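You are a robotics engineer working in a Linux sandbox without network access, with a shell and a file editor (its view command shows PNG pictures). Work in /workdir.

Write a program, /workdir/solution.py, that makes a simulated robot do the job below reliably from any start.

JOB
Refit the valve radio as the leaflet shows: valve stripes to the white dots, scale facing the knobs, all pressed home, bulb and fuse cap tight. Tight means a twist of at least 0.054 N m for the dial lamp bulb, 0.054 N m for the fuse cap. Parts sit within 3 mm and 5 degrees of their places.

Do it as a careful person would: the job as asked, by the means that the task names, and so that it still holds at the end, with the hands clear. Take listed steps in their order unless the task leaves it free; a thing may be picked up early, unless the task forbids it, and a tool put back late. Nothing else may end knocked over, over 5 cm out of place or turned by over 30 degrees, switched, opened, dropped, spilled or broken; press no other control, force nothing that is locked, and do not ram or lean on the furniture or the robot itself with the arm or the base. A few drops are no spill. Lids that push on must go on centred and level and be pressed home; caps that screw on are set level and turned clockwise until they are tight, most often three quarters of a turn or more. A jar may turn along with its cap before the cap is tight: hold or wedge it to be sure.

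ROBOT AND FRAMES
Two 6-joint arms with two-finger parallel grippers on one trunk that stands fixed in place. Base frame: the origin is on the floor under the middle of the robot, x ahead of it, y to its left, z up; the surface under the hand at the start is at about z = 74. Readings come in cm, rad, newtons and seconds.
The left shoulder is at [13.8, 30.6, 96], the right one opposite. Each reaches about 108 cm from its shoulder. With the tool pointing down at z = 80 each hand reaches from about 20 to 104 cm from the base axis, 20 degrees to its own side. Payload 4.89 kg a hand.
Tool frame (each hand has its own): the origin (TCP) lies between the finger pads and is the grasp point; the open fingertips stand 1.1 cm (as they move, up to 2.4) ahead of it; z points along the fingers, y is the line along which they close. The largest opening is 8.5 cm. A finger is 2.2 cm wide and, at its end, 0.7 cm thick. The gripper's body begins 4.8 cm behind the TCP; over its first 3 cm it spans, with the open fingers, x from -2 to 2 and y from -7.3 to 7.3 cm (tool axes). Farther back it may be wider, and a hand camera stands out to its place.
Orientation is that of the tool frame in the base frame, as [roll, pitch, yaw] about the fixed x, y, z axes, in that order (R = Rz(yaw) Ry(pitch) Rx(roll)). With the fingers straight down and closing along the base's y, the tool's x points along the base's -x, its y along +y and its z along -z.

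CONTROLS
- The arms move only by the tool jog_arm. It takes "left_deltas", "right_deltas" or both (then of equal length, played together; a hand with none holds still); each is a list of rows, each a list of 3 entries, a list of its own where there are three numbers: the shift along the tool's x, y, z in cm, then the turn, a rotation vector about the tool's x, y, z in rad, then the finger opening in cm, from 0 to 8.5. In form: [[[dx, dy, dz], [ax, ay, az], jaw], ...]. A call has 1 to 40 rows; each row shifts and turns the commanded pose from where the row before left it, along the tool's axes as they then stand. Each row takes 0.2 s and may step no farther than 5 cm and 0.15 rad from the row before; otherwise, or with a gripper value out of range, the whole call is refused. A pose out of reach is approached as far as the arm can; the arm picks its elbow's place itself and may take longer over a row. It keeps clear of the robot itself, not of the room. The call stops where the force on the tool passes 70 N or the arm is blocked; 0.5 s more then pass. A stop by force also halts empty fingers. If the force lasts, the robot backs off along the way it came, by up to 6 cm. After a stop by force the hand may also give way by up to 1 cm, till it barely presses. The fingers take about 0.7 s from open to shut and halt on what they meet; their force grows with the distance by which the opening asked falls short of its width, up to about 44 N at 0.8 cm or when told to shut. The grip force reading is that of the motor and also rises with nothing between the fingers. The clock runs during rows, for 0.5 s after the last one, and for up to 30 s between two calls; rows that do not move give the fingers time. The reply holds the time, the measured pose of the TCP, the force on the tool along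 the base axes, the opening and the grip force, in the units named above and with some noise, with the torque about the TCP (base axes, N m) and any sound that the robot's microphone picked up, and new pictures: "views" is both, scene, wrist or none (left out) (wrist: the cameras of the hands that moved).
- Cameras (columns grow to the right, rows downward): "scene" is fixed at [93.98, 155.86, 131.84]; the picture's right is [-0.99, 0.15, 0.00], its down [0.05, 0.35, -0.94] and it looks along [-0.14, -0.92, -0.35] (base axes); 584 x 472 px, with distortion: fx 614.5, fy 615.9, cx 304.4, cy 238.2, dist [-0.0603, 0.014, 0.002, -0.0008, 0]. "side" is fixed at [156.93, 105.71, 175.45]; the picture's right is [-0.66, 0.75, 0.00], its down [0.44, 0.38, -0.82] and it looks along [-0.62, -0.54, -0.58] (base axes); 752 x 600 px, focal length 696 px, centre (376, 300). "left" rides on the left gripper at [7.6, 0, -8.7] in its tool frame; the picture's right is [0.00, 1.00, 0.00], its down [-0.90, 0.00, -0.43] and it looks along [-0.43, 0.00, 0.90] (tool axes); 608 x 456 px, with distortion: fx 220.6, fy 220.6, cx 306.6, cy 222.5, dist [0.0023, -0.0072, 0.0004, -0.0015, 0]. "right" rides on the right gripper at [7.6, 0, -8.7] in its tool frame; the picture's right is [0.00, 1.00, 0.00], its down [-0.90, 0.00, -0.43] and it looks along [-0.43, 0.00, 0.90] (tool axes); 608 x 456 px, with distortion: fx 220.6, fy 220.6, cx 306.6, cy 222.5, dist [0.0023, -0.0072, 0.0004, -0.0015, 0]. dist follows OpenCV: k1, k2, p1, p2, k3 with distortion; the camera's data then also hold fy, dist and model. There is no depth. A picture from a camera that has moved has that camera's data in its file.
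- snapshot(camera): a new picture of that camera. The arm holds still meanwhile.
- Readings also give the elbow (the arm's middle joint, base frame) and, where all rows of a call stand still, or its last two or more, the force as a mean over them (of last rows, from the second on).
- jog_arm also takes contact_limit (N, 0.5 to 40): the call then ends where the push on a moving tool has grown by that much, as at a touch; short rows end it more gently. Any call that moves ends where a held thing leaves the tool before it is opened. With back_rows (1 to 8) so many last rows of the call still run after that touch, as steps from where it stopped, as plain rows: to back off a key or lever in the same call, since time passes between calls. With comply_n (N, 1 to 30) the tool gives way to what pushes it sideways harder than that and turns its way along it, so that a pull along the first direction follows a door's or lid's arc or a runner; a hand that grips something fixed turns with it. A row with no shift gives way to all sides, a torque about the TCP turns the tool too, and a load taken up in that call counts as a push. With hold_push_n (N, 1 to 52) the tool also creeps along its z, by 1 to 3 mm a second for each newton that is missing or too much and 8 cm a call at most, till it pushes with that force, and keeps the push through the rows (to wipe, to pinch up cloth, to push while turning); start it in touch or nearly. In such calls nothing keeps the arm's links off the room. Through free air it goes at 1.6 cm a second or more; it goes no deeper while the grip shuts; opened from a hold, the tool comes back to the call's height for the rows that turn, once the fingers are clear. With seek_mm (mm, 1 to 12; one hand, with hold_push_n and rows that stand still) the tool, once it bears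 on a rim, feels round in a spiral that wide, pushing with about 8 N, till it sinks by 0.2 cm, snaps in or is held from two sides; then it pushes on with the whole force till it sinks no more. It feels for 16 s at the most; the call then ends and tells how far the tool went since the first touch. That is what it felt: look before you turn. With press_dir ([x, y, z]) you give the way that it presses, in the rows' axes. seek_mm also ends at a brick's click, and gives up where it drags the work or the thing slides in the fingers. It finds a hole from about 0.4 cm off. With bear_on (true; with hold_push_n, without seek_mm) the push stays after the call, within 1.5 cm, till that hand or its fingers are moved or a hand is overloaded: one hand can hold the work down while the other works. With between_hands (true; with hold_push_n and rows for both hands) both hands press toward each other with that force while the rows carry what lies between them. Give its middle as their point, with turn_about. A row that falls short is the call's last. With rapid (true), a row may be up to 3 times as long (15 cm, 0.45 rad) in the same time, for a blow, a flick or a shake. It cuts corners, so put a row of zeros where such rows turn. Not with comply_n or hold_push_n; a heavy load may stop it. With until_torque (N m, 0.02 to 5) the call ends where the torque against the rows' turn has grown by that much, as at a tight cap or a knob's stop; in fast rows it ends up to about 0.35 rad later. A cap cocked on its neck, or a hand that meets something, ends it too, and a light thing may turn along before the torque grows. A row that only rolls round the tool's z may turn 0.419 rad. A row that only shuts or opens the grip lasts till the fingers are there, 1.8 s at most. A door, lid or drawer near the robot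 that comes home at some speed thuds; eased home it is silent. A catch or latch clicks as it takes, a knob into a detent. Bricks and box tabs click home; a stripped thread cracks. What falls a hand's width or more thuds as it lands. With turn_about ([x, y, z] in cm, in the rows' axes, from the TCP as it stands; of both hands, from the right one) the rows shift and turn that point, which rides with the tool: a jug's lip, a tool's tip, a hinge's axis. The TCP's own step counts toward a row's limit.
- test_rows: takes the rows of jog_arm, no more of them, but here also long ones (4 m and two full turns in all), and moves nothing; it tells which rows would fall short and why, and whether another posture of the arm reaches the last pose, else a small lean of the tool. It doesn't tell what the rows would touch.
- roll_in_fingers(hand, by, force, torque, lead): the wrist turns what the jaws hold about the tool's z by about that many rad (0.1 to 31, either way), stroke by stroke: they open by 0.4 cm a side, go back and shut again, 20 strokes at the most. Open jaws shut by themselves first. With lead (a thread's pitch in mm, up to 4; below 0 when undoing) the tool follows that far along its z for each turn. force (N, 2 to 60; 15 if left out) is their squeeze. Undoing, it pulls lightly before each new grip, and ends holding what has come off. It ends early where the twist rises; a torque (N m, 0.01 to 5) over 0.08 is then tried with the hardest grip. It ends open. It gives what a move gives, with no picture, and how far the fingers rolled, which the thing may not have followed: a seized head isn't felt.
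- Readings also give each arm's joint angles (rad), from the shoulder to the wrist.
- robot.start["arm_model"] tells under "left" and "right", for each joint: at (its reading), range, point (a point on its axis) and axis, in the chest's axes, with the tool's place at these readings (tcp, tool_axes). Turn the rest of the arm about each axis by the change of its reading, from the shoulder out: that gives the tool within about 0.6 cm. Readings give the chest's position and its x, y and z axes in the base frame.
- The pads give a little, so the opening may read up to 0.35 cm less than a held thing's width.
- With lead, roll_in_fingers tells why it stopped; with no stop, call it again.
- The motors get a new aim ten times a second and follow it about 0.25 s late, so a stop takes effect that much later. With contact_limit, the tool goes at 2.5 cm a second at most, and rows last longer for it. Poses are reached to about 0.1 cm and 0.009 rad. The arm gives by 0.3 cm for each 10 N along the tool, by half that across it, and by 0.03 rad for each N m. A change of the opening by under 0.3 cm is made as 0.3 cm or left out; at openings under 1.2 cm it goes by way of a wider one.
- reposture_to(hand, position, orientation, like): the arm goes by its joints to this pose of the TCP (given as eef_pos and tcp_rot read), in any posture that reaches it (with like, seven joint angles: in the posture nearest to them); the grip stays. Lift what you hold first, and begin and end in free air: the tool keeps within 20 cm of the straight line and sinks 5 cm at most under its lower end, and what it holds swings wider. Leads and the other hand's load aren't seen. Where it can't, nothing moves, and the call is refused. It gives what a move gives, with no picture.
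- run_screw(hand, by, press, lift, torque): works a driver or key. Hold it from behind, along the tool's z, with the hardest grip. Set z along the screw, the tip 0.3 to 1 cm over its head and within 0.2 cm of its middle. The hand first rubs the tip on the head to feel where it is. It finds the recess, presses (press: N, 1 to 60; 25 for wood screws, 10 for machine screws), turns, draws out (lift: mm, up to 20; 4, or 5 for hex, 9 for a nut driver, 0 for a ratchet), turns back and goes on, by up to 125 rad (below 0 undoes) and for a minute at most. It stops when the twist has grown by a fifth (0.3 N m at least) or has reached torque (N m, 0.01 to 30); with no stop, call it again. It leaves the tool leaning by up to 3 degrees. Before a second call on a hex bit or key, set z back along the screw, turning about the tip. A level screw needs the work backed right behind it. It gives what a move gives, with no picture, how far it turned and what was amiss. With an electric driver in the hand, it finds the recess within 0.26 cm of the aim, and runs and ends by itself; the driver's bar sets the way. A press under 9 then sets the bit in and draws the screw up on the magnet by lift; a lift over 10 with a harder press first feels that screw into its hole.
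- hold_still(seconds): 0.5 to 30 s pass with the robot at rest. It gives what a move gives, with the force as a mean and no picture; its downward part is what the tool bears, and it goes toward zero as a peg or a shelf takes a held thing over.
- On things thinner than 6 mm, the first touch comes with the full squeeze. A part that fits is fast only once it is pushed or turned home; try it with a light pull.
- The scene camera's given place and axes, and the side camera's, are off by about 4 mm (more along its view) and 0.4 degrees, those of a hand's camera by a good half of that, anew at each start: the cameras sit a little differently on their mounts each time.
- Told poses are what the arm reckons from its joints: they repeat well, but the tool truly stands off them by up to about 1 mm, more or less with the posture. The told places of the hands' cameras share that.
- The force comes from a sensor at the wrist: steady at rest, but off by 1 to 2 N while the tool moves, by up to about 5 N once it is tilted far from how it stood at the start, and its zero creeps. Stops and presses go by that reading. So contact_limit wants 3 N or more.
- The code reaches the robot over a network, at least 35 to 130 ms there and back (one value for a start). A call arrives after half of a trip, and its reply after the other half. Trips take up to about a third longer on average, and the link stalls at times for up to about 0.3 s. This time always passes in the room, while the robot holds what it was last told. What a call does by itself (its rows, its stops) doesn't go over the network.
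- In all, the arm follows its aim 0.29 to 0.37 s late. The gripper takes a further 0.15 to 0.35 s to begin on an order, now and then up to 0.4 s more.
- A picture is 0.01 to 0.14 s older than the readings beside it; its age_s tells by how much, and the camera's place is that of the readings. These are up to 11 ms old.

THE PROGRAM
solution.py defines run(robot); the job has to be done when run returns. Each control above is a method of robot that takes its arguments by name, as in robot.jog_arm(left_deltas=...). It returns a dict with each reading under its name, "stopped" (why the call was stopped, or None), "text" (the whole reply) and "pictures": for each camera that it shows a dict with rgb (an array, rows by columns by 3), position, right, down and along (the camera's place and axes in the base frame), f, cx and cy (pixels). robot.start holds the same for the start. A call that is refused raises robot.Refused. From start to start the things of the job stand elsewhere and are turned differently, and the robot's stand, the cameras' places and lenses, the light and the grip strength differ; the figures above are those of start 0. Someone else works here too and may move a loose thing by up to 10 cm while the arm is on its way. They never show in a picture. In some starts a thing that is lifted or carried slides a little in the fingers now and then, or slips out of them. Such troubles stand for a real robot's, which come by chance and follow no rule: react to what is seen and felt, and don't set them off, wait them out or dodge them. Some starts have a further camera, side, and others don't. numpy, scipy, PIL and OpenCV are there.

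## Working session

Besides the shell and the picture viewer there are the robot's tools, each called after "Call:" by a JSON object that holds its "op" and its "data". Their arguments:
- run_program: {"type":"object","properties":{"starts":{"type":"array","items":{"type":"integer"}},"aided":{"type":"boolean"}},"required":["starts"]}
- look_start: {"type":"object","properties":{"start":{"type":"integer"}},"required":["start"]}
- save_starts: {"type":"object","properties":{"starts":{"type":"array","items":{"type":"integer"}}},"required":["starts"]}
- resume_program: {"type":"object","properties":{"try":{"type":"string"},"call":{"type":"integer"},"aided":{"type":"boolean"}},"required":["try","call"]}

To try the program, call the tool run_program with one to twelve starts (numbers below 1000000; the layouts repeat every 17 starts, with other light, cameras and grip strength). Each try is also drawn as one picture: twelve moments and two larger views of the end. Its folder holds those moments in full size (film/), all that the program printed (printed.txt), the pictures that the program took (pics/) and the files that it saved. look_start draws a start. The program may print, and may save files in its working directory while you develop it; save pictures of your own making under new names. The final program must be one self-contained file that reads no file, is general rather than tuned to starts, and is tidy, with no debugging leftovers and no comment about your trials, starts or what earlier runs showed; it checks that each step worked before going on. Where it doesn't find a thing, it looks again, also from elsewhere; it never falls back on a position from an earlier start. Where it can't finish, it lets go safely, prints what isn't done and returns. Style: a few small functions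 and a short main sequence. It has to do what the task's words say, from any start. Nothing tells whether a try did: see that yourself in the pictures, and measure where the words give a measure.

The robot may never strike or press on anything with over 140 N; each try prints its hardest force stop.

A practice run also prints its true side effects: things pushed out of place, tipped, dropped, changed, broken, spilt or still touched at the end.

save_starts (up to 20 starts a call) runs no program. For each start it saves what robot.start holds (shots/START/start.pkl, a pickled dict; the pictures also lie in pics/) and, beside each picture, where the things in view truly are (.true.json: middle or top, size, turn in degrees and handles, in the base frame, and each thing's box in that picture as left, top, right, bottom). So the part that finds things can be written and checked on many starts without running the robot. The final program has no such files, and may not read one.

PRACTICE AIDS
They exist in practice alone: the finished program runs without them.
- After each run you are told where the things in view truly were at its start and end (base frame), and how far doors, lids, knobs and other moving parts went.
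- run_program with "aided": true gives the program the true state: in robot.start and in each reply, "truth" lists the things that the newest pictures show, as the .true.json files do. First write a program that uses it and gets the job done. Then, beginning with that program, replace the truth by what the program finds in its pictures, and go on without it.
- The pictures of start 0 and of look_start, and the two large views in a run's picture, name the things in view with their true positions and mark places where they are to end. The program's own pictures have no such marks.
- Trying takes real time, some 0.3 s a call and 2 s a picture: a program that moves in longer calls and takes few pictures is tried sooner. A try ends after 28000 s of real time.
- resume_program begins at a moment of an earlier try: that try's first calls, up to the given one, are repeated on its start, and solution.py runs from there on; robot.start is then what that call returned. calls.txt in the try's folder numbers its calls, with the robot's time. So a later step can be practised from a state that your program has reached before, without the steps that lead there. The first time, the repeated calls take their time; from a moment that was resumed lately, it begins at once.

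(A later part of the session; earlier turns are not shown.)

```bash
cd /workdir && cat src/35_models.py src/40_fitting.py src/45_finding.py
```

```text
# ---------------------------------------------------------------- shapes

def lathe(profile, x=0.0, y=0.0, sides=32):
    """The corners of a round convex piece, from its (z, radius) profile."""
    return np.array([(x + r * np.cos(a), y + r * np.sin(a), z) for z, r in profile for a in compass(sides)])


def faces(x, y, z, bevel=0.0):
    """A block as six pieces, so that its inner edges count too."""
    spans = [(low + bevel, high - bevel) for low, high in (x, y, z)]
    return [corners(*spans[:axis], (end,), *spans[axis + 1:]) for axis in range(3) for end in (x, y, z)[axis]]


def patch(x, y, width, depth):
    return corners((x - width / 2, x + width / 2), (y - depth / 2, y + depth / 2), (0,))


def disc(x, y, radius):
    return lathe([(0, radius)], x, y)


def area(x, y, width, depth, step=0.25):
    """Points that fill a rectangle."""
    spread = lambda middle, size: middle + np.linspace(-size / 2, size / 2, int(size / step) + 2)
    return corners(spread(x, width), spread(y, depth), (0,))


def border(x, y, width, depth):
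    points = area(x, y, width, depth)
    return points[np.maximum(abs(points[:, 0] - x) / width, abs(points[:, 1] - y) / depth) > 0.499]


def spots(places, radius):
    return np.concatenate([lathe([(0, radius), (0, radius / 2)], x, y, 12) for x, y in places])


def rings(places, radius):
    return np.concatenate([disc(x, y, radius) for x, y in places])


# ---------------------------------------------------------------- the parts

PIN = 1.3


@dataclass(eq=False)
class Kind:
    """A part's shape. Its frame has the origin at the foot and z up its axis; a valve's stripe faces -y."""
    pieces: list
    half: tuple  # half widths along x and y
    bands: tuple  # the sides: (materials, from z, to z)
    top: tuple  # the end: (materials, radius of a ring that has them)
    grip: tuple  # the stretch of the axis that the pads may hold
    symmetry: int = 0  # how many rolls are alike; 0 for any
    pins: tuple = ()
    square: bool = False
    widths: tuple = None  # where the pads hold it, along x and y

    def __post_init__(self):
        self.height = max(piece[:, 2].max() for piece in self.pieces)
        self.widths = self.widths or tuple(2 * half for half in self.half)


def pinned(body, pins, **rest):
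    return Kind(body + [lathe([(0, 0.07), (0.15, 0.12), (PIN, 0.12)], x, y, 8) for x, y in pins], pins=pins, **rest)


def valve(base, glass, radius, height):
    body = [lathe([(PIN, 1.42), (3.3, 1.42)]),
            lathe([(3.3, radius - 0.1), (3.55, radius), (height - 1.15, radius), (height - 0.4, 0.73 * radius), (height, 0.27)])]
    return pinned(body, ((0, 0.95), (0, -0.65), (0.8, 0), (-0.8, 0)), half=(radius, radius), symmetry=1,
                  bands=((base, PIN, 3.3), (glass, 3.3, height - 0.5)), top=((glass, 0.6),), grip=(3.6, height - 1.15))


BLACK, METAL = "black dusk", "table grey silver paper brass"
KINDS = {
    "mixer": valve(BLACK, "red", 1.32, 7.28),
    "detector": valve(BLACK, "gold", 1.32, 7.28),
    "amplifier": valve(BLACK, "grey", 1.32, 7.28),
    "output": valve("brown", BLACK, 1.47, 8.45),
    "rectifier": valve("brown", METAL, 1.49, 9.08),
    "capacitor": pinned([lathe([(PIN, 1.53), (6.95, 1.53), (7.05, 1.43)])], ((0.6, 0), (-0.6, 0)), half=(1.53, 1.53),
                        bands=(("blue", PIN, 7.05),), top=((METAL, 0.7),), grip=(2.0, 6.9), symmetry=2),
    "coil can": pinned(faces((-1.48, 1.48), (-1.48, 1.48), (PIN, 6.75), 0.1), tuple(itertools.product((0.7, -0.7), repeat=2)),
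                       half=(1.48, 1.48), bands=(("silver grey", PIN, 6.75),), top=(("silver grey", 1.0),), grip=(2.0, 6.7),
                       symmetry=4, square=True),
    "plug": pinned(faces((-1.37, 1.37), (-1.0, 1.0), (PIN, 3.4), 0.1), ((0.45, 0), (-0.45, 0)), half=(1.37, 1.0),
                   bands=(("green", PIN, 3.4),), top=(("green", 0.6),), grip=(1.5, 3.3), symmetry=2, square=True),
    "bulb": Kind([lathe([(0, 0.25), (0.1, 0.36), (0.95, 0.36)]), lathe([(0.95, 0.57), (2.4, 0.65), (2.87, 0.25)])],
                 half=(0.62, 0.62), bands=(("amber", 0.95, 2.7),), top=(("amber", 0.3),), grip=(1.2, 2.5)),
    "aerial": pinned([lathe([(PIN, 0.75), (4.24, 0.75)]), lathe([(4.24, 0.44), (9.6, 0.44)]), lathe([(9.6, 0.52), (10.0, 0.52)])],
                     ((0, 0),), half=(0.75, 0.75), bands=((BLACK + " brown", PIN, 4.24),), top=(), grip=(4.6, 9.4),
                     widths=(1.0, 1.0)),
    "screening can": Kind([lathe([(0, 2.0), (6.34, 2.0), (6.68, 1.71)]), lathe([(6.69, 0.88)])], half=(2.0, 2.0),
                          bands=(), top=((METAL, 1.3), (BLACK, 0.5)), grip=(2.0, 6.3)),
    "knob": Kind([lathe([(0, 1.52), (1.56, 1.52), (1.78, 1.32)]), lathe([(1.79, 0.9)])], half=(1.52, 1.52),
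                 bands=(), top=(("brass", 1.12), ("ochre wood", 0.5)), grip=(0.2, 1.56)),
    "fuse cap": Kind([lathe([(0, 1.11), (2.35, 1.11)]), lathe([(2.36, 1.04)])], half=(1.11, 1.11),
                     bands=((BLACK, 0, 2.35),), top=(("black table grey", 0.6),), grip=(0.5, 2.35)),
    "fuse": Kind([lathe([(0, 0.29), (3.2, 0.29)]), lathe([(3.21, 0.28)])], half=(0.29, 0.29),
                 bands=(), top=(), grip=(0.5, 3.2)),
    "scale": Kind(faces((-9.9, 9.9), (-0.2, 0.2), (0, 10.0)), half=(9.9, 0.2), bands=(), top=(), grip=(5.0, 10.0),
                  symmetry=1, square=True),
}

# The deck's frame: x along the valve row toward the mixer, y from the knobs to the scale, z = 0 on the deck.
VALVE_X = {"rectifier": -13.0, "output": -6.5, "detector": 0.0, "amplifier": 6.5, "mixer": 13.0}
VALVE_Y = -1.3
PLATES = [(-4.8, 5.2), (2.5, 5.2), (9.0, 5.2)]
FUSE_HOLDER, LAMP_HOLDER, SHAFTS = (-14.0, -8.0), (15.0, 5.2), [(0.0, -8.2), (6.5, -8.2), (13.0, -8.2)]
DECK_MARKS = ([disc(x, VALVE_Y, 1.54) for x in (-13.0, -6.5, 0.0)] + [patch(x, y, 3.4, 3.4) for x, y in PLATES]
              + [patch(-7.5, -8.0, 3.2, 2.4), patch(-15.0, 9.5, 2.2, 2.2)]
              + [patch(x, -4.6, 4.4, 1.0) for x in VALVE_X.values()] + [disc(x, -3.55, 0.22) for x in VALVE_X.values()])
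BROWN_PLACES = PLATES + [(x, VALVE_Y) for x in (-13.0, -6.5, 0.0)] + [(-7.5, -8.0)]
DECK_LOOK = [("brown", DECK_Z, spots(BROWN_PLACES, 1.1), 1.0), ("brown", DECK_Z, rings(BROWN_PLACES, 2.9), -1.0),
             ("red", DECK_Z, area(13, -4.6, 3.6, 0.4), 0.3), ("gold amber ochre", DECK_Z, area(0, -4.6, 3.6, 0.4), 0.3)]

# The rack is the wooden tray with the holes, the tray the one with the scale. Their frames lie in the middle of their tops.
RACK_HOLES = [(x, y) for x in (6.3, 0.0, -6.3) for y in (-3.5, 4.0, 11.5) if (x, y) != (-6.3, 11.5)]
RACK_FLAT = (-3.0, -8.5, 0.0)
AERIAL_HOLE, PLUG_HOLE, BULB_HOLE = (-6.3, 11.5), (2.0, -11.0), (-6.0, -5.0)
KNOB_PLACES = [(-6.0, 5.5), (-0.5, 5.5), (-3.5, 0.25)]
CAN_PLACES, FUSE_PLACE, CAP_PLACE, SCALE_PLACE = [(-6.0, 11.5), (0.0, 11.5)], (-1.0, -5.0), (-3.5, -11.0), (5.2, 0.0)
RACK_MARKS = [disc(x, y, 1.08) for x, y in RACK_HOLES] + [disc(*PLUG_HOLE, 0.72), patch(0, 0, 18, 30) + [0, 0, -0.01]]
TRAY_MARKS = [disc(*BULB_HOLE, 0.5), patch(0, 0, 18, 30)]


def wood_look(z, width, depth):
    return [("wood", z, area(0, 0, width - 1, depth - 1, 0.5), 0.3), ("wood", z, border(0, 0, width - 1.5, depth - 1.5), 0.4),
            ("wood", z, border(0, 0, width + 1.5, depth + 1.5), -0.7)]


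RACK_LOOK = wood_look(RACK_Z, 18, 30) + [("wood", RACK_Z, spots(RACK_HOLES, 0.7), -0.7), ("wood", RACK_Z, rings(RACK_HOLES, 2.4), 0.7)]
TRAY_LOOK = wood_look(TRAY_Z, 18, 30) + [("wood", 78.0, spots(KNOB_PLACES + [CAP_PLACE], 0.9), -0.7),
                                          ("wood", TRAY_Z, area(-3.5, -5, 8, 4), 0.7)]
SPARE_LOOK, SPARE_MARKS = wood_look(TRAY_Z, 15, 28), [patch(0, 0, 15, 28)]

LEAFLET_SHEET = turn(X * np.radians(57))
LEAFLET_MARKS = [apply(LEAFLET_SHEET, patch(0, 15, 42, 30))]
LEAFLET_LOOK = ([("paper", TABLE_Z, area(0, 1.5, 40, 1), 1.0), ("paper", TABLE_Z, area(0, -2, 40, 1), -1.0)]
                + [("paper", TABLE_Z + z, area(side * x, 0.65 * z, 0.5, 1), weight)
                   for z in (0, 8, 16) for side in (1, -1) for x, weight in ((20, 0.15), (23, -0.15))])


# ---------------------------------------------------------------- fitting models to pictures

def in_sight(view, points, solids):
    """Which of the points no solid hides from the camera."""
    runs = np.array([0.7, 1.5, 2.5, 4.0, 6.0, 9.0])[:, None]
    return (distances(solids, points + runs[..., None] * unit(view.camera[:3, 3] - points), 1.0) > 0.04 * runs).all(0)


def outline(view, pieces, T, spacing=2.5):
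    """Model points on the outlines that the view shows, with their outward normals in the picture."""
    cover, eye, found = view.hidden.copy(), apply(inverse(T), view.camera[:3, 3]), []
    for vertices in sorted(pieces, key=lambda piece: np.linalg.norm(piece.mean(0) - eye)):
        pixels = view.project(apply(T, vertices))
        ring = cv2.convexHull(pixels.astype(np.float32), returnPoints=False)[:, 0]
        ring = np.r_[ring, ring[0]]
        sides = np.diff(pixels[ring], axis=0) + 1e-9
        run = np.r_[0, np.cumsum(np.linalg.norm(sides, axis=1))]
        if 6 < run[-1] < 4000:
            at = np.arange(spacing / 2, run[-1], spacing)
            points = np.stack([np.interp(at, run, vertices[ring, axis]) for axis in range(3)], -1)
            normals = unit(sides[np.searchsorted(run, at) - 1][:, ::-1] * [1, -1])
            spots = view.project(apply(T, points))
            free = (sample(cover, spots + 1.5 * normals, 1) == 0) & (sample(cover, spots - 1.5 * normals, 1) == 0)
            found.append((points[free], normals[free]))
        if np.ptp(vertices[:, 2]) > 0 or np.ptp(vertices[:, 0]) < 10:
            fill(cover, pixels, 1)
    return [np.concatenate(column) for column in zip(*found)] if found else (np.zeros((0, 3)), np.zeros((0, 2)))


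def nearest_edges(view, pixels, normals, reach):
    """The edge next to each pixel along its normal, and a weight for its contrast."""
    steps = np.arange(-reach - 1.5, reach + 1.6, 0.5)
    line = pixels[:, None] + steps[None, :, None] * normals[:, None]
    along = (normals[:, ::-1] * [1, -1])[:, None]
    profile = np.sqrt(sum(sample(view.rgb, line + k * along) for k in (-1, 0, 1)) / 3 / view.hand.grey + 0.05)
    slope = np.linalg.norm(profile[:, 3:] - profile[:, :-3], axis=2)
    middle = (steps[3:] + steps[:-3]) / 2
    before, here, after = slope[:, :-2], slope[:, 1:-1], slope[:, 2:]
    merit = np.sqrt(here) * ((here > before) & (here >= after)) * np.exp(-(middle[1:-1] / reach) ** 2)
    pick = np.arange(len(pixels)), merit.argmax(1)
    nudge = 0.25 * (before - after)[pick] / np.minimum((before - 2 * here + after)[pick], -1e-6)
    weight = np.clip((here[pick] - 0.03) / 0.08, 0, 1) * (merit[pick] > 0)
    return pixels + (middle[1:-1][pick[1]] + nudge.clip(-0.5, 0.5))[:, None] * normals, weight


def fit_edges(views, pieces, place, slack, reaches=(6, 4, 2.5, 2), solids=()):
    """Finds the numbers n for which the model at place(n, view) lies on the pictures' edges.

    slack tells how far each number may be from zero. Also gives the share of the outline that met an edge."""
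    numbers, share = np.zeros(len(slack)), 0.0
    for reach in reaches:
        marks = []
        for view in views:
            T = place(numbers, view)
            points, normals = outline(view, pieces, T)
            seen = in_sight(view, apply(T, points), solids) if len(solids) else slice(None)
            points, normals = points[seen], normals[seen]
            if len(points) > 8:
                marks.append((view, points, normals, *nearest_edges(view, view.project(apply(T, points)), normals, reach)))
        if not marks:
            return numbers, 0.0
        weights = np.concatenate([mark[4] for mark in marks])

        def misses(n):
            return np.concatenate([dot(view.project(apply(place(n, view), points)) - edges, normals)
                                   for view, points, normals, edges, _ in marks])

        for _ in range(4):
            miss = misses(numbers)
            slopes = np.stack([misses(numbers + 1e-4 * e) - miss for e in np.eye(len(slack))], 1) / 1e-4
            weighted = slopes.T * weights / (1 + (miss / (0.3 * reach)) ** 2)
            prior = 1 / np.asarray(slack, float) ** 2
            numbers = numbers - np.linalg.solve(weighted @ slopes + np.diag(prior), weighted @ miss + prior * numbers)
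        share = np.mean((abs(misses(numbers)) < 1.0) & (weights > 0.2))
    return numbers, share


def nudged(T, n):
    """T moved on its level by n = (x, y, yaw)."""
    return shift(*T[:3, 3]) @ flat(n[0], n[1], 0, n[2]) @ pose(rotation=T[:3, :3])


def fit_flat(views, pieces, T, reaches=(6, 4, 2.5, 2), solids=(), slack=(1.0, 1.0, 0.3)):
    """Refines the pose of a thing that rests on a level surface."""
    n, share = fit_edges(views, pieces, lambda n, view: nudged(T, n), slack, reaches, solids)
    return nudged(T, n), share


class Chart:
    """The odds of the materials on level planes round a place, merged from several views."""

    def __init__(self, views, middle, reach, cell=0.25):
        self.views, self.cell, self.levels = views, cell, {}
        self.xs, self.ys = (middle[axis] + np.arange(-reach, reach, cell) for axis in range(2))

    def odds(self, z, colour):
        z = round(z, 1)
        if z not in self.levels:
            points = plane_points(shift(z=z), self.xs, self.ys).astype(np.float32)
            total, weights = np.zeros(points.shape[:2] + (len(COLOURS),), np.float32), np.full(points.shape[:2], 1e-3, np.float32)
            for view in self.views:
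                rays, pixels = view.camera[:3, 3] - points, view.project(points)
                weight = (rays[..., 2] ** 2 / dot(rays, rays)) ** 4 * (30 / rays[..., 2]) ** 2
                seen = view.shows(pixels) & (weight > 0.003)
                if seen.any():
                    total[seen] += colour_odds(view.tones(pixels[seen])) * weight[seen, None]
                    weights[seen] += weight[seen]
            self.levels[z] = (total / weights[..., None]).astype(np.float16)
        return odds_of(self.levels[z], colour)

    def match(self, look, yaws, count=1, apart=3.0, allowed=True):
        """The best (score, x, y, yaw) for a look: a list of (colour, level, points, weight)."""
        radius = int(max(np.linalg.norm(term[2], axis=1).max() for term in look) / self.cell) + 2
        maps = {term[:2]: self.odds(term[1], term[0]) for term in look}
        scores = []
        for yaw in yaws:
            kernels = {key: np.zeros((2 * radius + 1,) * 2, np.float32) for key in maps}
            for colour, z, points, weight in look:
                column, row = np.round(apply(turn(Z * yaw), points)[:, :2] / self.cell + radius).astype(int).T
                np.add.at(kernels[colour, z], (row, column), weight / len(points))
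            scores.append(sum(cv2.filter2D(maps[key], -1, kernels[key], borderType=cv2.BORDER_CONSTANT) for key in maps))
        best, best_yaw = np.max(scores, 0), np.asarray(yaws)[np.argmax(scores, 0)]
        best[~np.broadcast_to(allowed, best.shape)] = -1
        found = []
        for _ in range(count):
            row, column = np.unravel_index(best.argmax(), best.shape)
            found.append((best[row, column], self.xs[column], self.ys[row], best_yaw[row, column]))
            best[np.hypot(*np.meshgrid(self.xs - self.xs[column], self.ys - self.ys[row])) < apart] = -1
        return found


# ---------------------------------------------------------------- finding parts

def lying(kind, x, y, z, yaw, roll=0.0):
    """The pose of a part that lies with its middle at (x, y, z) and its top toward yaw; at roll 0 its -y side is down."""
    dip = 0.03 if len(kind.bands) > 1 and kind.half[0] < 1.42 else 0.0
    return flat(x, y, z + 2 * dip, yaw) @ turn(Y * (np.pi / 2 + dip)) @ turn(Z * (np.pi / 2 + roll)) @ shift(z=-kind.height / 2)


def middle_of(kind, T):
    return apply(T, Z * kind.height / 2)


def is_upright(T):
    return bool(T[2, 2] > 0.9)


def lying_look(kind, z):
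    width, length, look = 2 * min(kind.half), kind.height, []
    for materials, low, high in kind.bands:
        inside = area((low + high - length) / 2, 0, max(high - low - 0.7, 0.4), max(width - 0.9, 0.4))
        look.append((materials, z, inside, 1 / len(kind.bands)))
        if materials != METAL:
            look.append((materials, z, border((low + high - length) / 2, 0, high - low + 1.6, 2 * max(kind.half) + 1.4), -1 / len(kind.bands)))
    return look + [("brass ochre wood", z, area(0.6 - length / 2, 0, 0.6, 1.4), 0.25 * bool(kind.pins))]


def standing_look(kind, foot):
    rounds = [(materials, round(foot + kind.height - 0.4), radius) for materials, radius in kind.top]
    rounds += [(materials, round(foot + (low + high) / 2), min(kind.half) / 2) for materials, low, high in kind.bands[:1]]
    return ([(materials, z, disc(0, 0, radius), 1 / len(rounds)) for materials, z, radius in rounds]
            + [(materials, z, disc(0, 0, max(kind.half) + 1), -1 / len(rounds)) for materials, z, _ in rounds])


def likeness(views, kind, T, solids=()):
    """How much the pictures show the part's materials where it would be. A side that hardly shows counts little."""
    skins = [(materials, disc(0, 0, radius) + Z * (kind.height - 0.1), Z) for materials, radius in kind.top]
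    for materials, low, high in kind.bands:
        normals = lathe([(0, 1)] * 4)
        skins.append((materials, normals * (*kind.half, 0) + Z * np.repeat(np.linspace(low + 0.4, high - 0.4, 4), 32)[:, None], normals))
    sums = np.full((len(skins), 2), 1e-6)
    for view in views:
        eye = apply(inverse(T), view.camera[:3, 3])
        for row, (materials, points, normals) in zip(sums, skins):
            pixels = view.project(apply(T, points))
            weights = (dot(unit(eye - points), normals) - 0.4).clip(0) * view.shows(pixels) / len(points)
            weights *= in_sight(view, apply(T, points) + 0.2 * Z, solids)
            row += weights @ odds_of(colour_odds(view.tones(pixels)), materials), weights.sum()
    trust = (sums[:, 1] / max(len(views), 1) / 0.05).clip(0, 1)
    return float(np.prod((0.03 + 0.96 * sums[:, 0] / sums[:, 1]) ** (trust / max(trust.sum(), 1))))


def best_views(views, point, count, solids=()):
    """The views that show the point nearest and most from above."""
    cube = point + 2 * corners(*[(-1, 1)] * 3)
    near = sorted(views, key=lambda view: np.linalg.norm((view.camera[:3, 3] - point) * [1.4, 1.4, 1]))
    showing = (view for view in near if view.shows(view.project(cube)).mean() > 0.6 and in_sight(view, point[None] + 0.7 * Z, solids))
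    return list(itertools.islice(showing, count))


def refit(views, kind, T, solids=()):
    """Refines the pose of a resting part, and rates it from 0 to 1."""
    middle = middle_of(kind, T)
    views = best_views(views, middle, 3, solids)
    if not views:
        return T, 0.0
    centre, spins = shift(*middle), len(kind.pins) > 1 and not kind.square and not is_upright(T)
    place = lambda n, view=None: nudged(centre, n) @ inverse(centre) @ T @ turn(Z * n[3] * spins)
    turns = kind.square or not is_upright(T)
    n, share = fit_edges(views, kind.pieces, place, (1.0, 1.0, 0.3 if turns else 1e-4, 0.5), (6, 3.5, 2, 2), solids)
    return place(n), share * likeness(views, kind, place(n), solids)


def is_missing(view, kind, T, solids=()):
    """Whether the picture shows neither the part's colours nor its edges at T, though it should."""
    if not best_views([view], middle_of(kind, T), 1, solids) or 0.3 < likeness([view], kind, T, solids) < 1:
        return False
    return fit_flat([view], kind.pieces, T, (3, 2), solids, (0.05, 0.05, 0.01))[1] < 0.4


def guesses(chart, kind, floor):
    """Rough poses of the part wherever the chart looks like it. floor(points) gives the level that a part rests on there."""
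    levels = floor(plane_points(np.eye(4), chart.xs, chart.ys))
    flat_ones, upright_ones = [], []
    for level in np.unique(levels[np.isfinite(levels)]):
        allowed = levels == level
        for half, roll in {kind.half[0]: np.pi / 2, kind.half[1]: 0.0}.items() if kind.bands else ():
            look, roll = lying_look(kind, round(2 * (level + (1.4 if kind.square else 1) * half)) / 2), roll if kind.square else 0.6
            flat_ones += [(score, lying(kind, x, y, level + half, yaw, roll)) for score, x, y, yaw in chart.match(look, compass(24), 3, 2.5, allowed)]
        if min(kind.half) > 0.9:
            upright_ones += [(score, shift(x, y, level)) for score, x, y, _ in chart.match(standing_look(kind, level), [0], 3, 2.5, allowed)]
    best = lambda found, count: [T for score, T in sorted(found, key=lambda item: -item[0])[:count] if score > 0.15]
    return best(flat_ones, 4) + best(upright_ones, 2 if kind.bands else 4)


def turned_round(kind, T):
    """The other poses that have nearly the same coloured body."""
    if is_upright(T):
        return [T @ turn(Z * a) for a in (0.4, 0.8, 1.2, 1.6, 2.0, 2.4, 2.8)[:7 if kind.symmetry == 2 else 3]] if kind.square and kind.pins else []
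    if not kind.bands or len(kind.bands) > 1 and kind.bands[1][0] != METAL:
        return []
    centre = shift(*apply(T, Z * sum(kind.bands[0][1:]) / 2))
    return [centre @ turn(Z * a) @ inverse(centre) @ T for a in compass(2 if kind.bands[0][2] > 5 else 16 if kind.height > 5 else 8)[1:]]


def best_fit(views, kind, T, solids=()):
    """The best refined (pose, rating) among T and its turned forms."""
    if likeness(best_views(views, middle_of(kind, T), 3, solids), kind, T, solids) < 0.2:
        return T, 0.0
    return max((refit(views, kind, other, solids) for other in [T] + turned_round(kind, T)), key=lambda fit: fit[1])


def stripe_roll(views, T, solids=()):
    """The turn about a valve's axis that brings its -y side to the white stripe, or None if no view shows the stripe."""
    angles = compass(180)
    normals = np.stack([np.sin(angles), -np.cos(angles), 0 * angles], -1)
    points = 1.43 * normals + np.array([1.7, 2.0, 2.3, 2.6])[:, None, None] * Z
    best = (0.25, None)
    for view in views:
        pixels, rays = view.project(apply(T, points)), unit(apply(inverse(T), view.camera[:3, 3]) - points)
        facing = dot(rays, normals)
        seen = (facing > 0.2) & (facing < 0.93) & view.shows(pixels) & in_sight(view, apply(T, points).reshape(-1, 3), solids).reshape(facing.shape)
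        tones = view.tones(pixels)
        light = cv2.blur(tones[..., 0] - abs(tones[..., 1:]).sum(-1) / 2, (3, 1))
        ridge = (light - np.maximum(np.roll(light, 6, 1), np.roll(light, -6, 1))) * seen
        ridge = np.sort(ridge, 0)[:3].mean(0)
        best = max(best, (ridge.max(), angles[ridge.argmax()]), key=lambda item: item[0])
    return best[1]


def pin_edges(views, kind, T):
    """How much more of the pins' outline lies on edges than chance would have it."""
    score = 0.0
    for view in views:
        points, normals = outline(view, kind.pieces, T, 1.5)
        on_pins = (points[:, 2] < PIN - 0.1) & (np.hypot(*points[:, :2].T) < 1.1)
        pixels = view.project(apply(T, points[on_pins]))
        edges, weights = nearest_edges(view, pixels, normals[on_pins], 2)
        score += (weights * np.exp(-dot(edges - pixels, normals[on_pins]) ** 2) - 0.35).sum()
    return score


def pin_roll(views, kind, T):
    """The turn about a round part's axis at which its pins meet the most edges, or None if they hardly show."""
    found = []
    for roll in compass(24)[:24 // kind.symmetry]:
        place = lambda n, view=None: T @ flat(n[0], n[1], 0, roll + n[2])
        n = fit_edges(views, kind.pieces[:1] + kind.pieces[-len(kind.pins):], place, (0.05, 0.05, 0.2), (3, 2))[0]
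        found.append((pin_edges(views, kind, place(n)), roll + n[2]))
    score, roll = max(found)
    return roll if score > 2 else None
```

```bash
cd /workdir && cat src/50_solids.py src/55_planning.py src/60_bench.py
```

```text
# ---------------------------------------------------------------- what the hand must keep clear of

HOVER = 6.0


def block(T, x, y, z, rounding=0.0):
    """A box with these spans in the frame T, its upright edges rounded."""
    spans = np.array([x, y, z], float)
    return T @ shift(*spans.mean(1)), np.ptp(spans, axis=1) / 2, rounding


def post(T, x, y, radius, top):
    return block(T, (x - radius, x + radius), (y - radius, y + radius), (0, top), radius)


def slab(T, width, depth):
    """A flat thing that rests on the table and has its top's middle at T."""
    return block(T, (-width / 2, width / 2), (-depth / 2, depth / 2), (TABLE_Z - 2 - T[2, 3], 0))


def body(kind, T):
    x, y = np.maximum(kind.half, 1.42) if len(kind.bands) > 1 else kind.half
    return block(T, (-x, x), (-y, y), (0, kind.height), 0 if kind.square else x)


def deck_solids(deck):
    return ([slab(deck, 35, 22.5), block(deck, (-16.2, -10.1), (1.9, 8.5), (0, 5.1)), post(deck, *FUSE_HOLDER, 1.0, 2.0),
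             post(deck, *LAMP_HOLDER, 0.7, 2.1)] + [post(deck, *shaft, 0.7, 1.4) for shaft in SHAFTS]
            + [post(deck, VALVE_X[name], VALVE_Y, 1.75, 1.0) for name in ("mixer", "amplifier")]
            + [block(deck, (x - 0.55, x + 0.55), (9.25, 10.75), (0, 4.4)) for x in (-6.8, 12.8)])


def distances(solids, points, reach=8.0):
    """The signed distance from each point to the nearest solid; right only up to reach."""
    cloud = np.ascontiguousarray(points.reshape(-1, 3).T, np.float32)
    nearest = np.minimum(cloud[2] - TABLE_Z, reach)
    low, high = cloud.min(1, initial=1e3) - reach, cloud.max(1, initial=-1e3) + reach
    for T, half, rounding in solids:
        extent = abs(T[:3, :3]) @ half
        if (T[:3, 3] + extent > low).all() and (T[:3, 3] - extent < high).all():
            local = inverse(T).astype(np.float32)
            x, y, z = abs(local[:3, :3] @ cloud + local[:3, 3:]) - np.float32(half - (rounding, rounding, 0))[:, None]
            side = np.sqrt(x.clip(0) ** 2 + y.clip(0) ** 2) + np.maximum(x, y).clip(None, 0) - np.float32(rounding)
            nearest = np.minimum(nearest, np.sqrt(side.clip(0) ** 2 + z.clip(0) ** 2) + np.maximum(side, z).clip(None, 0))
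    return nearest.reshape(points.shape[:-1])


def finger_balls(opening):
    """Rows of x, y, z and radius in the tool frame that cover the two fingers' ends."""
    y, tip = opening / 2, fingertip(opening)
    points = np.r_[corners((-1.1, 1.1), (y, y + 0.72), tip - np.array([0, 0.5, 1.1, 1.9, 2.8, 3.7])),
                   corners((0,), (y, y + 0.72), (tip,)), corners((-0.8, 0.8), (y + 1.38,), tip - np.array([0.6, 1.2, 2.0, 3.0]))]
    return np.c_[np.r_[points, points * [1, -1, 1]], np.full(2 * len(points), 0.06)]


def hand_balls(opening):
    """The same for the rest of the gripper, with a margin."""
    y, tip = opening / 2, fingertip(opening)
    links = [(x, *place, 1.05) for x, start, end in ((1.05, (y + 0.75, tip - 4.5), (1.4, -8.4)), (0.5, (y + 2.55, tip - 5.1), (6.1, -7.4)))
             for place in np.linspace(start, end, 4)]
    half = np.array(links + [(0.5, 2.0, -7.6, 1.7), (0.5, 0, -7.6, 1.7), (0, 4.0, -9.5, 2.2)])
    return np.concatenate([half * (a, b, 1, 1) for a in (1, -1) for b in (1, -1)]
                          + [[(8.4, 0, -10.2, 2.8), (5, 0, -11.3, 2.3), (-3.6, 0, -10.2, 2.6), (0, 0, -11.8, 4.3), (0, 0, -15.5, 4.6),
                              (0, 0, -19.5, 5.2)]])


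def gripper_balls(opening):
    return np.r_[finger_balls(opening), hand_balls(opening)]


def part_balls(kind, T):
    """Balls that cover a part at T."""
    radius = min(kind.half) * (1.4 if kind.square else 1.1) + 0.2
    along = lambda low, high: np.linspace(low, high, int((high - low) / 1.5) + 2)
    across = along(-kind.half[0], kind.half[0]) if kind.half[0] > radius else (0,)
    centres = corners(across, (0,), along(min(radius, kind.height / 2), max(kind.height - radius, kind.height / 2)))
    return np.c_[apply(T, centres), np.full(len(centres), radius)]


def clearance(solids, tools, balls):
    """For a stack of tool poses, how far the balls stay from the solids."""
    centres = balls[:, :3] @ tools[:, :3, :3].transpose(0, 2, 1) + tools[:, None, :3, 3]
    return (distances(solids, centres) - balls[:, 3]).min(1)


def arm_clearance(solids, side, tools):
    """The same for wrist and forearm; below zero also where a pose is out of reach."""
    joints, reachable = backward(side, tools)
    elbow, end, first, second = forward(side, joints)[1]
    centres = np.stack([second, first, end] + [end + (elbow - end) * k for k in (0.25, 0.5)], 1)
    return np.where(reachable, distances(solids, centres).min(1) - 7.0, -1.0)


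def way_out(tools):
    """The steepest way up along which the pads slide off what is between them."""
    return unit(Z - tools[..., :3, 1] * tools[..., 2, 1, None])


def backed_off(tools, distance):
    moved = tools.copy()
    moved[..., :3, 3] += way_out(tools) * distance
    return moved


def approach_clearance(solids, side, tools, balls):
    """The least clearance on the way down to each pose."""
    least = np.minimum(arm_clearance(solids, side, tools), arm_clearance(solids, side, backed_off(tools, HOVER)))
    for distance in (0, 0.8, 2.0, 4.0, HOVER):
        open_ones = least > 0
        least[open_ones] = np.minimum(least[open_ones], clearance(solids, backed_off(tools[open_ones], distance), balls))
    return least


# ---------------------------------------------------------------- choosing grasps

@dataclass(eq=False)
class Part:
    name: str
    place: tuple  # on the deck
    home: float  # the height of its foot over the deck once it is in
    depth: float  # how far it goes down from where a miss would stop it
    free: float  # how far above home it is clear of its seat
    touch: float  # the force, in N, that tells of a miss
    pressed: bool = True  # whether it has to be pressed home
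    T: np.ndarray = None  # its pose, while it is found and not in the hand
    rating: float = 0.0  # how well the pictures bore that pose out
    roll_known: bool = False
    fitted: bool = False

    @property
    def kind(self):
        return KINDS[self.name]

    @property
    def middle(self):
        return middle_of(self.kind, self.T)


@dataclass(eq=False)
class Grasp:
    hold: np.ndarray  # the tool's pose in the part's frame
    width: float
    slack: float  # room on each side while the fingers come and go
    cost: float
    firm: bool  # good for pushing the part home
    goal: np.ndarray = None  # where the part is to go


def contact_length(kind, axis, hold):
    """How long a stretch of the part the pads bear on."""
    tip, (low, high) = fingertip(kind.widths[axis]), kind.grip
    across = np.arange(0.1 - min(kind.half[1 - axis], 1.5), min(kind.half[1 - axis], 1.5), 0.2) if kind.square else (-0.2, 0, 0.2)
    along = np.arange(low - 0.55, high, 0.1)
    x, _, ahead = apply(inverse(hold), corners(across, (0,), along)).T
    covered = ((abs(x) < 1.1) & (ahead < tip) & (ahead > tip - 3.7)).reshape(-1, len(along)).sum(0) >= 3
    on_base = len(kind.bands) > 1 and covered[along < low].any()
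    return 0.0 if on_base else 0.1 * covered[along > low].sum()


@functools.lru_cache(None)
def holds(kind, axis):
    """Tool poses that close along y on the part's width along that axis, with their cost, firmness and family."""
    width, found = kind.widths[axis], []
    wanted = min(2.6, 0.8 * np.ptp(kind.grip))
    for tilt, camera in itertools.product((0, 15, 30, 40, 50, 60, 75, 90, 110, 130, 145), (0, 1)):
        places = itertools.product(np.linspace(*kind.grip, 7), (-1.3, -1.0, -0.6, -0.3, 0.0, 0.25, 0.45, 0.7, 1.1, 1.9))
        for z, depth in places if tilt else [(z, 0) for z in np.arange(*kind.grip, 0.2)]:
            hold = shift(z=z) @ turn(Y * np.radians(tilt)) @ turn(X * np.pi) @ turn(Z * np.pi * camera) @ shift(z=depth - fingertip(width))
            length, lowest = contact_length(kind, axis, hold), apply(hold, finger_balls(width)[:, :3])[:, 2].min()
            cost = 3 * max(0, 1 - length / wanted) - 0.1 * length + 0.8 * min(tilt / 57, 1.6) ** 2 + 0.03 * lowest + 0.1 * abs(hold[0, 3])
            if length > 0.45:
                found.append((hold, cost, length > 0.55 * wanted and tilt <= 60, 1000 * tilt + 100 * camera + int(12 * lowest / kind.height + 20)))
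    columns = [np.array(column) for column in zip(*found)]
    palm = hand_balls(width)
    free = clearance([body(kind, shift(z=100))], shift(z=100) @ columns[0], palm[abs(palm[:, 1]) < 1]) > 0
    return [column[free] for column in columns]


def rolls(part):
    """The turns about the part's axis at which the fingers may close on it, each with the axis of its thickness there."""
    if part.kind.square:
        return [(0, 1), (np.pi, 1)] + [(np.pi / 2, 0), (-np.pi / 2, 0)] * (part.kind.half[0] < 4)
    if is_upright(part.T):
        return [(roll, 1) for roll in compass(24)]
    return [(np.arctan2(part.T[2, 1], part.T[2, 0]) + np.radians(lean), 1) for lean in (0, -10, 10, -20, 20)]


def strain(joints):
    """A cost for postures near the ends of the elbow's and the wrist's ranges."""
    bend, roll = joints[:, 2], abs(joints[:, 5])
    return 2 * (0.6 - bend).clip(0) + 8 * (bend - 2.48).clip(0) + 0.05 * roll ** 2 + 5 * (roll - 2.7).clip(0)


def grasps(solids, side, part):
    """The ways to take the part where it is."""
    found = []
    for roll, axis in rolls(part):
        stack, costs, firm, family = holds(part.kind, axis)
        stack, width = turn(Z * roll) @ stack, part.kind.widths[axis]
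        tools = part.T @ stack
        joints, usable = backward(side, tools)
        costs = costs + strain(joints) / 2 + (tools[:, 2, 1] / 0.35) ** 2
        usable &= (tools[:, 2, 2] < -0.45) & (abs(tools[:, 2, 1]) < 0.4) & (joints[:, 2] < 2.6)
        usable[usable] = clearance(solids, tools[usable], finger_balls(width + 0.4)[::6]) > 0
        left, best = np.flatnonzero(usable), {}
        for slack, penalty in ((0.7, 0.0), (0.4, 0.3), (0.2, 1.2)):
            room = approach_clearance(solids, side, tools[left], gripper_balls(width + 2 * slack))
            for i, free in zip(left[room > 0], room[room > 0]):
                cost = costs[i] + penalty + 4 * max(0, 0.2 - free)
                if family[i] not in best or cost < best[family[i]].cost:
                    best[family[i]] = Grasp(stack[i], width, slack, cost, firm[i])
            left = left[room < 0.1]
        found += best.values()
    return found


def pairings(solids, side, options, goals, goal_costs=0.0):
    """The grasps, each with a goal at which the hand has room to let go, the best first."""
    if not options or not len(goals):
        return
    tools = (np.array(goals)[None] @ np.array([grasp.hold for grasp in options])[:, None]).reshape(-1, 4, 4)
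    joints, reachable = backward(side, tools)
    costs = (np.array([grasp.cost for grasp in options])[:, None] + goal_costs + np.zeros(len(goals))).ravel()
    costs = costs + strain(joints)
    order = [i for i in np.argsort(costs) if reachable[i] and tools[i, 2, 2] < -0.45]
    for first in range(0, min(len(order), 6000), 300):
        batch = np.array(order[first:first + 300])
        widths = np.array([options[i // len(goals)].width for i in batch])
        room = np.zeros(len(batch))
        for width in set(widths):
            room[widths == width] = approach_clearance(solids, side, tools[batch[widths == width]], gripper_balls(width + 0.8))
        totals = costs[batch] + 2 * (0.5 - room).clip(0)
        for k in np.argsort(totals):
            if room[k] > 0:
                yield replace(options[batch[k] // len(goals)], goal=goals[batch[k] % len(goals)], cost=totals[k])


# ---------------------------------------------------------------- what is known about the bench

def leaflet_parts():
    """The parts in the leaflet's order."""
    plugged = lambda name, place, free=1.65: Part(name, place, -1.25, 1.25, free, 10)
    return ([plugged("aerial", (-15.0, 9.5), 5.6), Part("scale", (3.0, 10.0), 0.0, 4.3, 4.8, 2.2)]
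            + [plugged("coil can", PLATES[1]), plugged("coil can", PLATES[2]), plugged("capacitor", PLATES[0])]
            + [Part("bulb", LAMP_HOLDER, 2.0, 0.8, 0.8, 2.5, False)]
            + [plugged(name, (VALVE_X[name], VALVE_Y)) for name in ("detector", "output", "rectifier", "mixer", "amplifier")]
            + [Part("screening can", (VALVE_X[name], VALVE_Y), 0.05, 1.0, 6.6, 8) for name in ("mixer", "amplifier")]
            + [Part("fuse", FUSE_HOLDER, 0.2, 1.8, 2.3, 2.5, False), plugged("plug", (-7.5, -8.0))]
            + [Part("fuse cap", FUSE_HOLDER, 1.9, 1.5, 2.0, 2.5, False)] + [Part("knob", shaft, 0.3, 1.1, 1.6, 8) for shaft in SHAFTS])


FIXTURES = {"deck": (DECK_LOOK, DECK_MARKS, DECK_Z, 35.0, 22.5), "rack": (RACK_LOOK, RACK_MARKS, RACK_Z, 18.0, 30.0),
            "tray": (TRAY_LOOK, TRAY_MARKS, TRAY_Z, 18.0, 30.0), "spare": (SPARE_LOOK, SPARE_MARKS, TRAY_Z, 15.0, 28.0),
            "leaflet": (LEAFLET_LOOK, LEAFLET_MARKS, TABLE_Z, 42.0, 0.1)}


class Bench:
    """The poses of the fixtures (the spare tray belongs to another job), of the parts and of what the hand carries."""

    def __init__(self, hand):
        self.hand, self.parts, self.frames = hand, leaflet_parts(), {}
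        self.bystanders, self.mirages, self.surveys, self.rim, self.scores = [], [], 0, None, {}
        self.load, self.grasp = None, None

    def solids(self, *without):
        found = self.bystanders + [body(part.kind, part.T) for part in self.parts if part.T is not None and part not in without]
        for name, T in self.frames.items():
            if name == "leaflet":
                found.append(block(T @ LEAFLET_SHEET, (-21.5, 21.5), (0, 30.5), (-3, 0.5)))
            else:
                found += deck_solids(T) if name == "deck" else [slab(T, *FIXTURES[name][3:])]
        return found

    def covers(self, name, points, margin=0.0):
        local = abs(apply(inverse(self.frames[name]), points))
        return (local[..., 0] < FIXTURES[name][3] / 2 + margin) & (local[..., 1] < FIXTURES[name][4] / 2 + margin)

    def floor(self, points):
        """The level on which a part would rest at each point; not a number where none can be."""
        levels = np.where(np.any([self.covers(name, points, 24) for name in ("deck", "rack", "tray")], 0), TABLE_Z, np.nan)
        for name in set(self.frames) - {"leaflet"}:
            levels[self.covers(name, points)] = np.nan if name == "spare" else FIXTURES[name][2]
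        if "leaflet" in self.frames:
            local = apply(inverse(self.frames["leaflet"]), points)
            levels[(abs(local[..., 0]) < 21) & (local[..., 1] > 0) & (local[..., 1] < 30)] = np.nan
        return levels

    def on_table(self, point):
        """Whether the point lies among the things that the table was seen to bear."""
        return cv2.pointPolygonTest(self.rim, tuple(map(float, point[:2])), True) > -0.3

    def free_spots(self, part):
        """A few points, on the table and on the rack, with room to lay a part down."""
        grid = apply(self.frames["deck"], area(0, 0, 80, 80, 1.5))
        grid = grid[[cv2.pointPolygonTest(self.rim, tuple(point), True) > 2 for point in grid[:, :2].tolist()]] * (1, 1, 0) + TABLE_Z * Z
        room = distances(self.solids(part), grid + 8 * Z, 20).clip(0, 8) / 4 + self.elbow_room(part, grid)
        room -= 0.3 * (np.linalg.norm((grid - shoulder(self.hand.side))[:, :2], axis=1) - 80).clip(0)
        spots = []
        for point in grid[np.argsort(-room)][:np.sum(room > 5)]:
            if len(spots) < 4 and all(np.linalg.norm(point - spot) > 7 for spot in spots):
                spots.append(point)
        return spots + [apply(self.frames["rack"], RACK_FLAT)]

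    def elbow_room(self, part, points):
        return distances([(shift(z=50) @ T, half, rounding) for T, half, rounding in self.solids(part)], points + 51.5 * Z, 8)

    def stands(self, part):
        """The poses in which the trays hold such a part, and the one in which it stands on its seat."""
        rack, tray = self.frames["rack"], self.frames["tray"]
        places = {"knob": KNOB_PLACES, "screening can": CAN_PLACES, "fuse cap": [CAP_PLACE]}.get(part.name, [])
        holes = [AERIAL_HOLE] if part.name == "aerial" else RACK_HOLES + [PLUG_HOLE] * (part.name == "plug") if part.kind.pins else []
        sunk = {"fuse": [shift(*FUSE_PLACE, -1.4)], "bulb": [shift(*BULB_HOLE, -0.9)],
                "scale": [flat(*SCALE_PLACE, 0, -np.pi / 2)]}.get(part.name, [])
        return [rack @ shift(*hole, -PIN) for hole in holes] + [tray @ T for T in sunk + [shift(*place, 0) for place in places]]

    def seats(self, part):
        return [self.frames["deck"] @ flat(*part.place, part.home, roll) for roll in compass(part.kind.symmetry or 24)]

    def has_room(self, part, T, squeeze=0.8):
        """Whether the part could be at T without lying in the other things, its support aside."""
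        radius = min(part.kind.half)
        axis = apply(T, np.outer(np.linspace(min(PIN + radius, part.kind.height / 2), part.kind.height - radius, 5), Z))
        return distances(self.solids(part), axis + Z * (1.5 * is_upright(T) + max(0, 0.2 - squeeze))).min() > radius - squeeze

    def balance(self, views):
        """Takes the white balance from the table round the fixtures, where it is a little shaded."""
        points = np.concatenate([apply(self.frames[name], border(0, 0, *np.add(FIXTURES[name][3:], margin)))
                                 for name in ("deck", "rack", "tray") for margin in (6, 9)]) * (1, 1, 0) + TABLE_Z * Z
        self.hand.grey = 1.1 * bench_grey(views, points[self.floor(points) == TABLE_Z])

    def find_fixtures(self, chart, names):
        """Tells whether all of them are known afterwards."""
        points = plane_points(np.eye(4), chart.xs, chart.ys)
        for name in names:
            look, marks, z = FIXTURES[name][:3]
            allowed = ~np.any([self.covers(other, points, 5) for other in set(self.frames) - {name}] + [points[..., 2] > 0], 0)
            if name == "spare":
                allowed &= self.covers("rack", points, 20)
            score, x, y, yaw = chart.match(look, compass(90), allowed=allowed)[0]
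            T, share = fit_flat(chart.views, marks, flat(x, y, z, yaw))
            self.scores[name] = score, share
            if score > (0.35 if name in ("leaflet", "spare") else 0.55):
                self.frames[name] = T
        return set(names) <= set(self.frames)

    def find_bystanders(self, chart):
        """Whatever stands on the spare tray."""
        if "spare" in self.frames:
            points = plane_points(np.eye(4), chart.xs, chart.ys)
            taken = (chart.odds(TRAY_Z + 1, "wood") < 0.4) & self.covers("spare", points, -2.0)
            for contour in cv2.findContours(taken.astype(np.uint8), cv2.RETR_EXTERNAL, cv2.CHAIN_APPROX_NONE)[0]:
                middle, size, angle = cv2.minAreaRect(points[contour[:, 0, 1], contour[:, 0, 0], :2].astype(np.float32))
                x, y = np.array(size) / 2 + 0.3
                if len(contour) > 8:
                    self.bystanders.append(block(flat(*middle, TRAY_Z, np.radians(angle)), (-x, x), (-y, y), (0, 6), 0.7 * min(x, y)))

    def track(self, view):
        """Brings the near fixtures' poses in line with a new picture."""
        solids = self.solids()
        if self.load:
            solids.append(body(self.load.kind, view.tool @ inverse(self.grasp.hold)))
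        for name in set(self.frames) - {"leaflet"}:
            if self.covers(name, view.tool[:3, 3], 7):
                T, share = fit_flat([view], FIXTURES[name][1], self.frames[name], (5, 3, 2, 2), solids, (0.1, 0.1, 0.004))
                if share > 0.5:
                    for part in self.parts:
                        if part.fitted and name == "deck":
                            part.T = T @ inverse(self.frames[name]) @ part.T
                    self.frames[name] = T

    def find_parts(self, parts, chart, least):
        """Looks for the parts where they are expected, and for the rest all over the chart. The surest finds count first."""
        near = lambda T: T is not None and chart.xs[0] < T[0, 3] < chart.xs[-1] and chart.ys[0] < T[1, 3] < chart.ys[-1]
        before = {part: part.T for part in parts}
        for part in parts:
            part.T = None
        for guessing, limit in ((False, 0.45), (True, least)):
            found = []
            for part in {part.name: part for part in parts if part.T is None}.values():
                poses = [T for T in self.stands(part) + [before[twin] for twin in parts if twin.name == part.name] if near(T)]
                found += self.ratings(part, chart.views, poses + (guesses(chart, part.kind, self.floor) if guessing else []))
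            for rating, name, T in sorted(found, key=lambda item: -item[0] * 0.7 ** self.doubts(*item[1:])):
                part = next((part for part in parts if part.name == name and part.T is None), None)
                if part and rating > limit and self.has_room(part, T):
                    part.T, part.rating = T, rating
        for part, T in before.items():
            part.roll_known &= T is not None and part.T is not None and is_upright(T) and gap(T, part.T)[0] < 0.5
            if part.roll_known and not part.kind.square:
                part.T = part.T @ turn(Z * yaw_of(inverse(part.T) @ T))

    def ratings(self, part, views, poses):
        """(rating, name, refined pose) for each pose. Poses that parts seldom take count less."""
        found, solids = [], self.solids(part)
        for T, rating in (best_fit(views, part.kind, T, solids) for T in poses if self.has_room(part, T, 1.2)):
            if not any(gap(T, stand)[0] < 0.7 for stand in self.stands(part)):
                rating *= 0.95 if not is_upright(T) and self.floor(middle_of(part.kind, T)) == TABLE_Z else 0.8
            found.append((rating, part.name, T))
        return found

    def doubts(self, name, T):
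        """How often a close look did not bear out such a part there."""
        return sum(name == other and gap(T, place)[0] < 3 for other, place in self.mirages)
```

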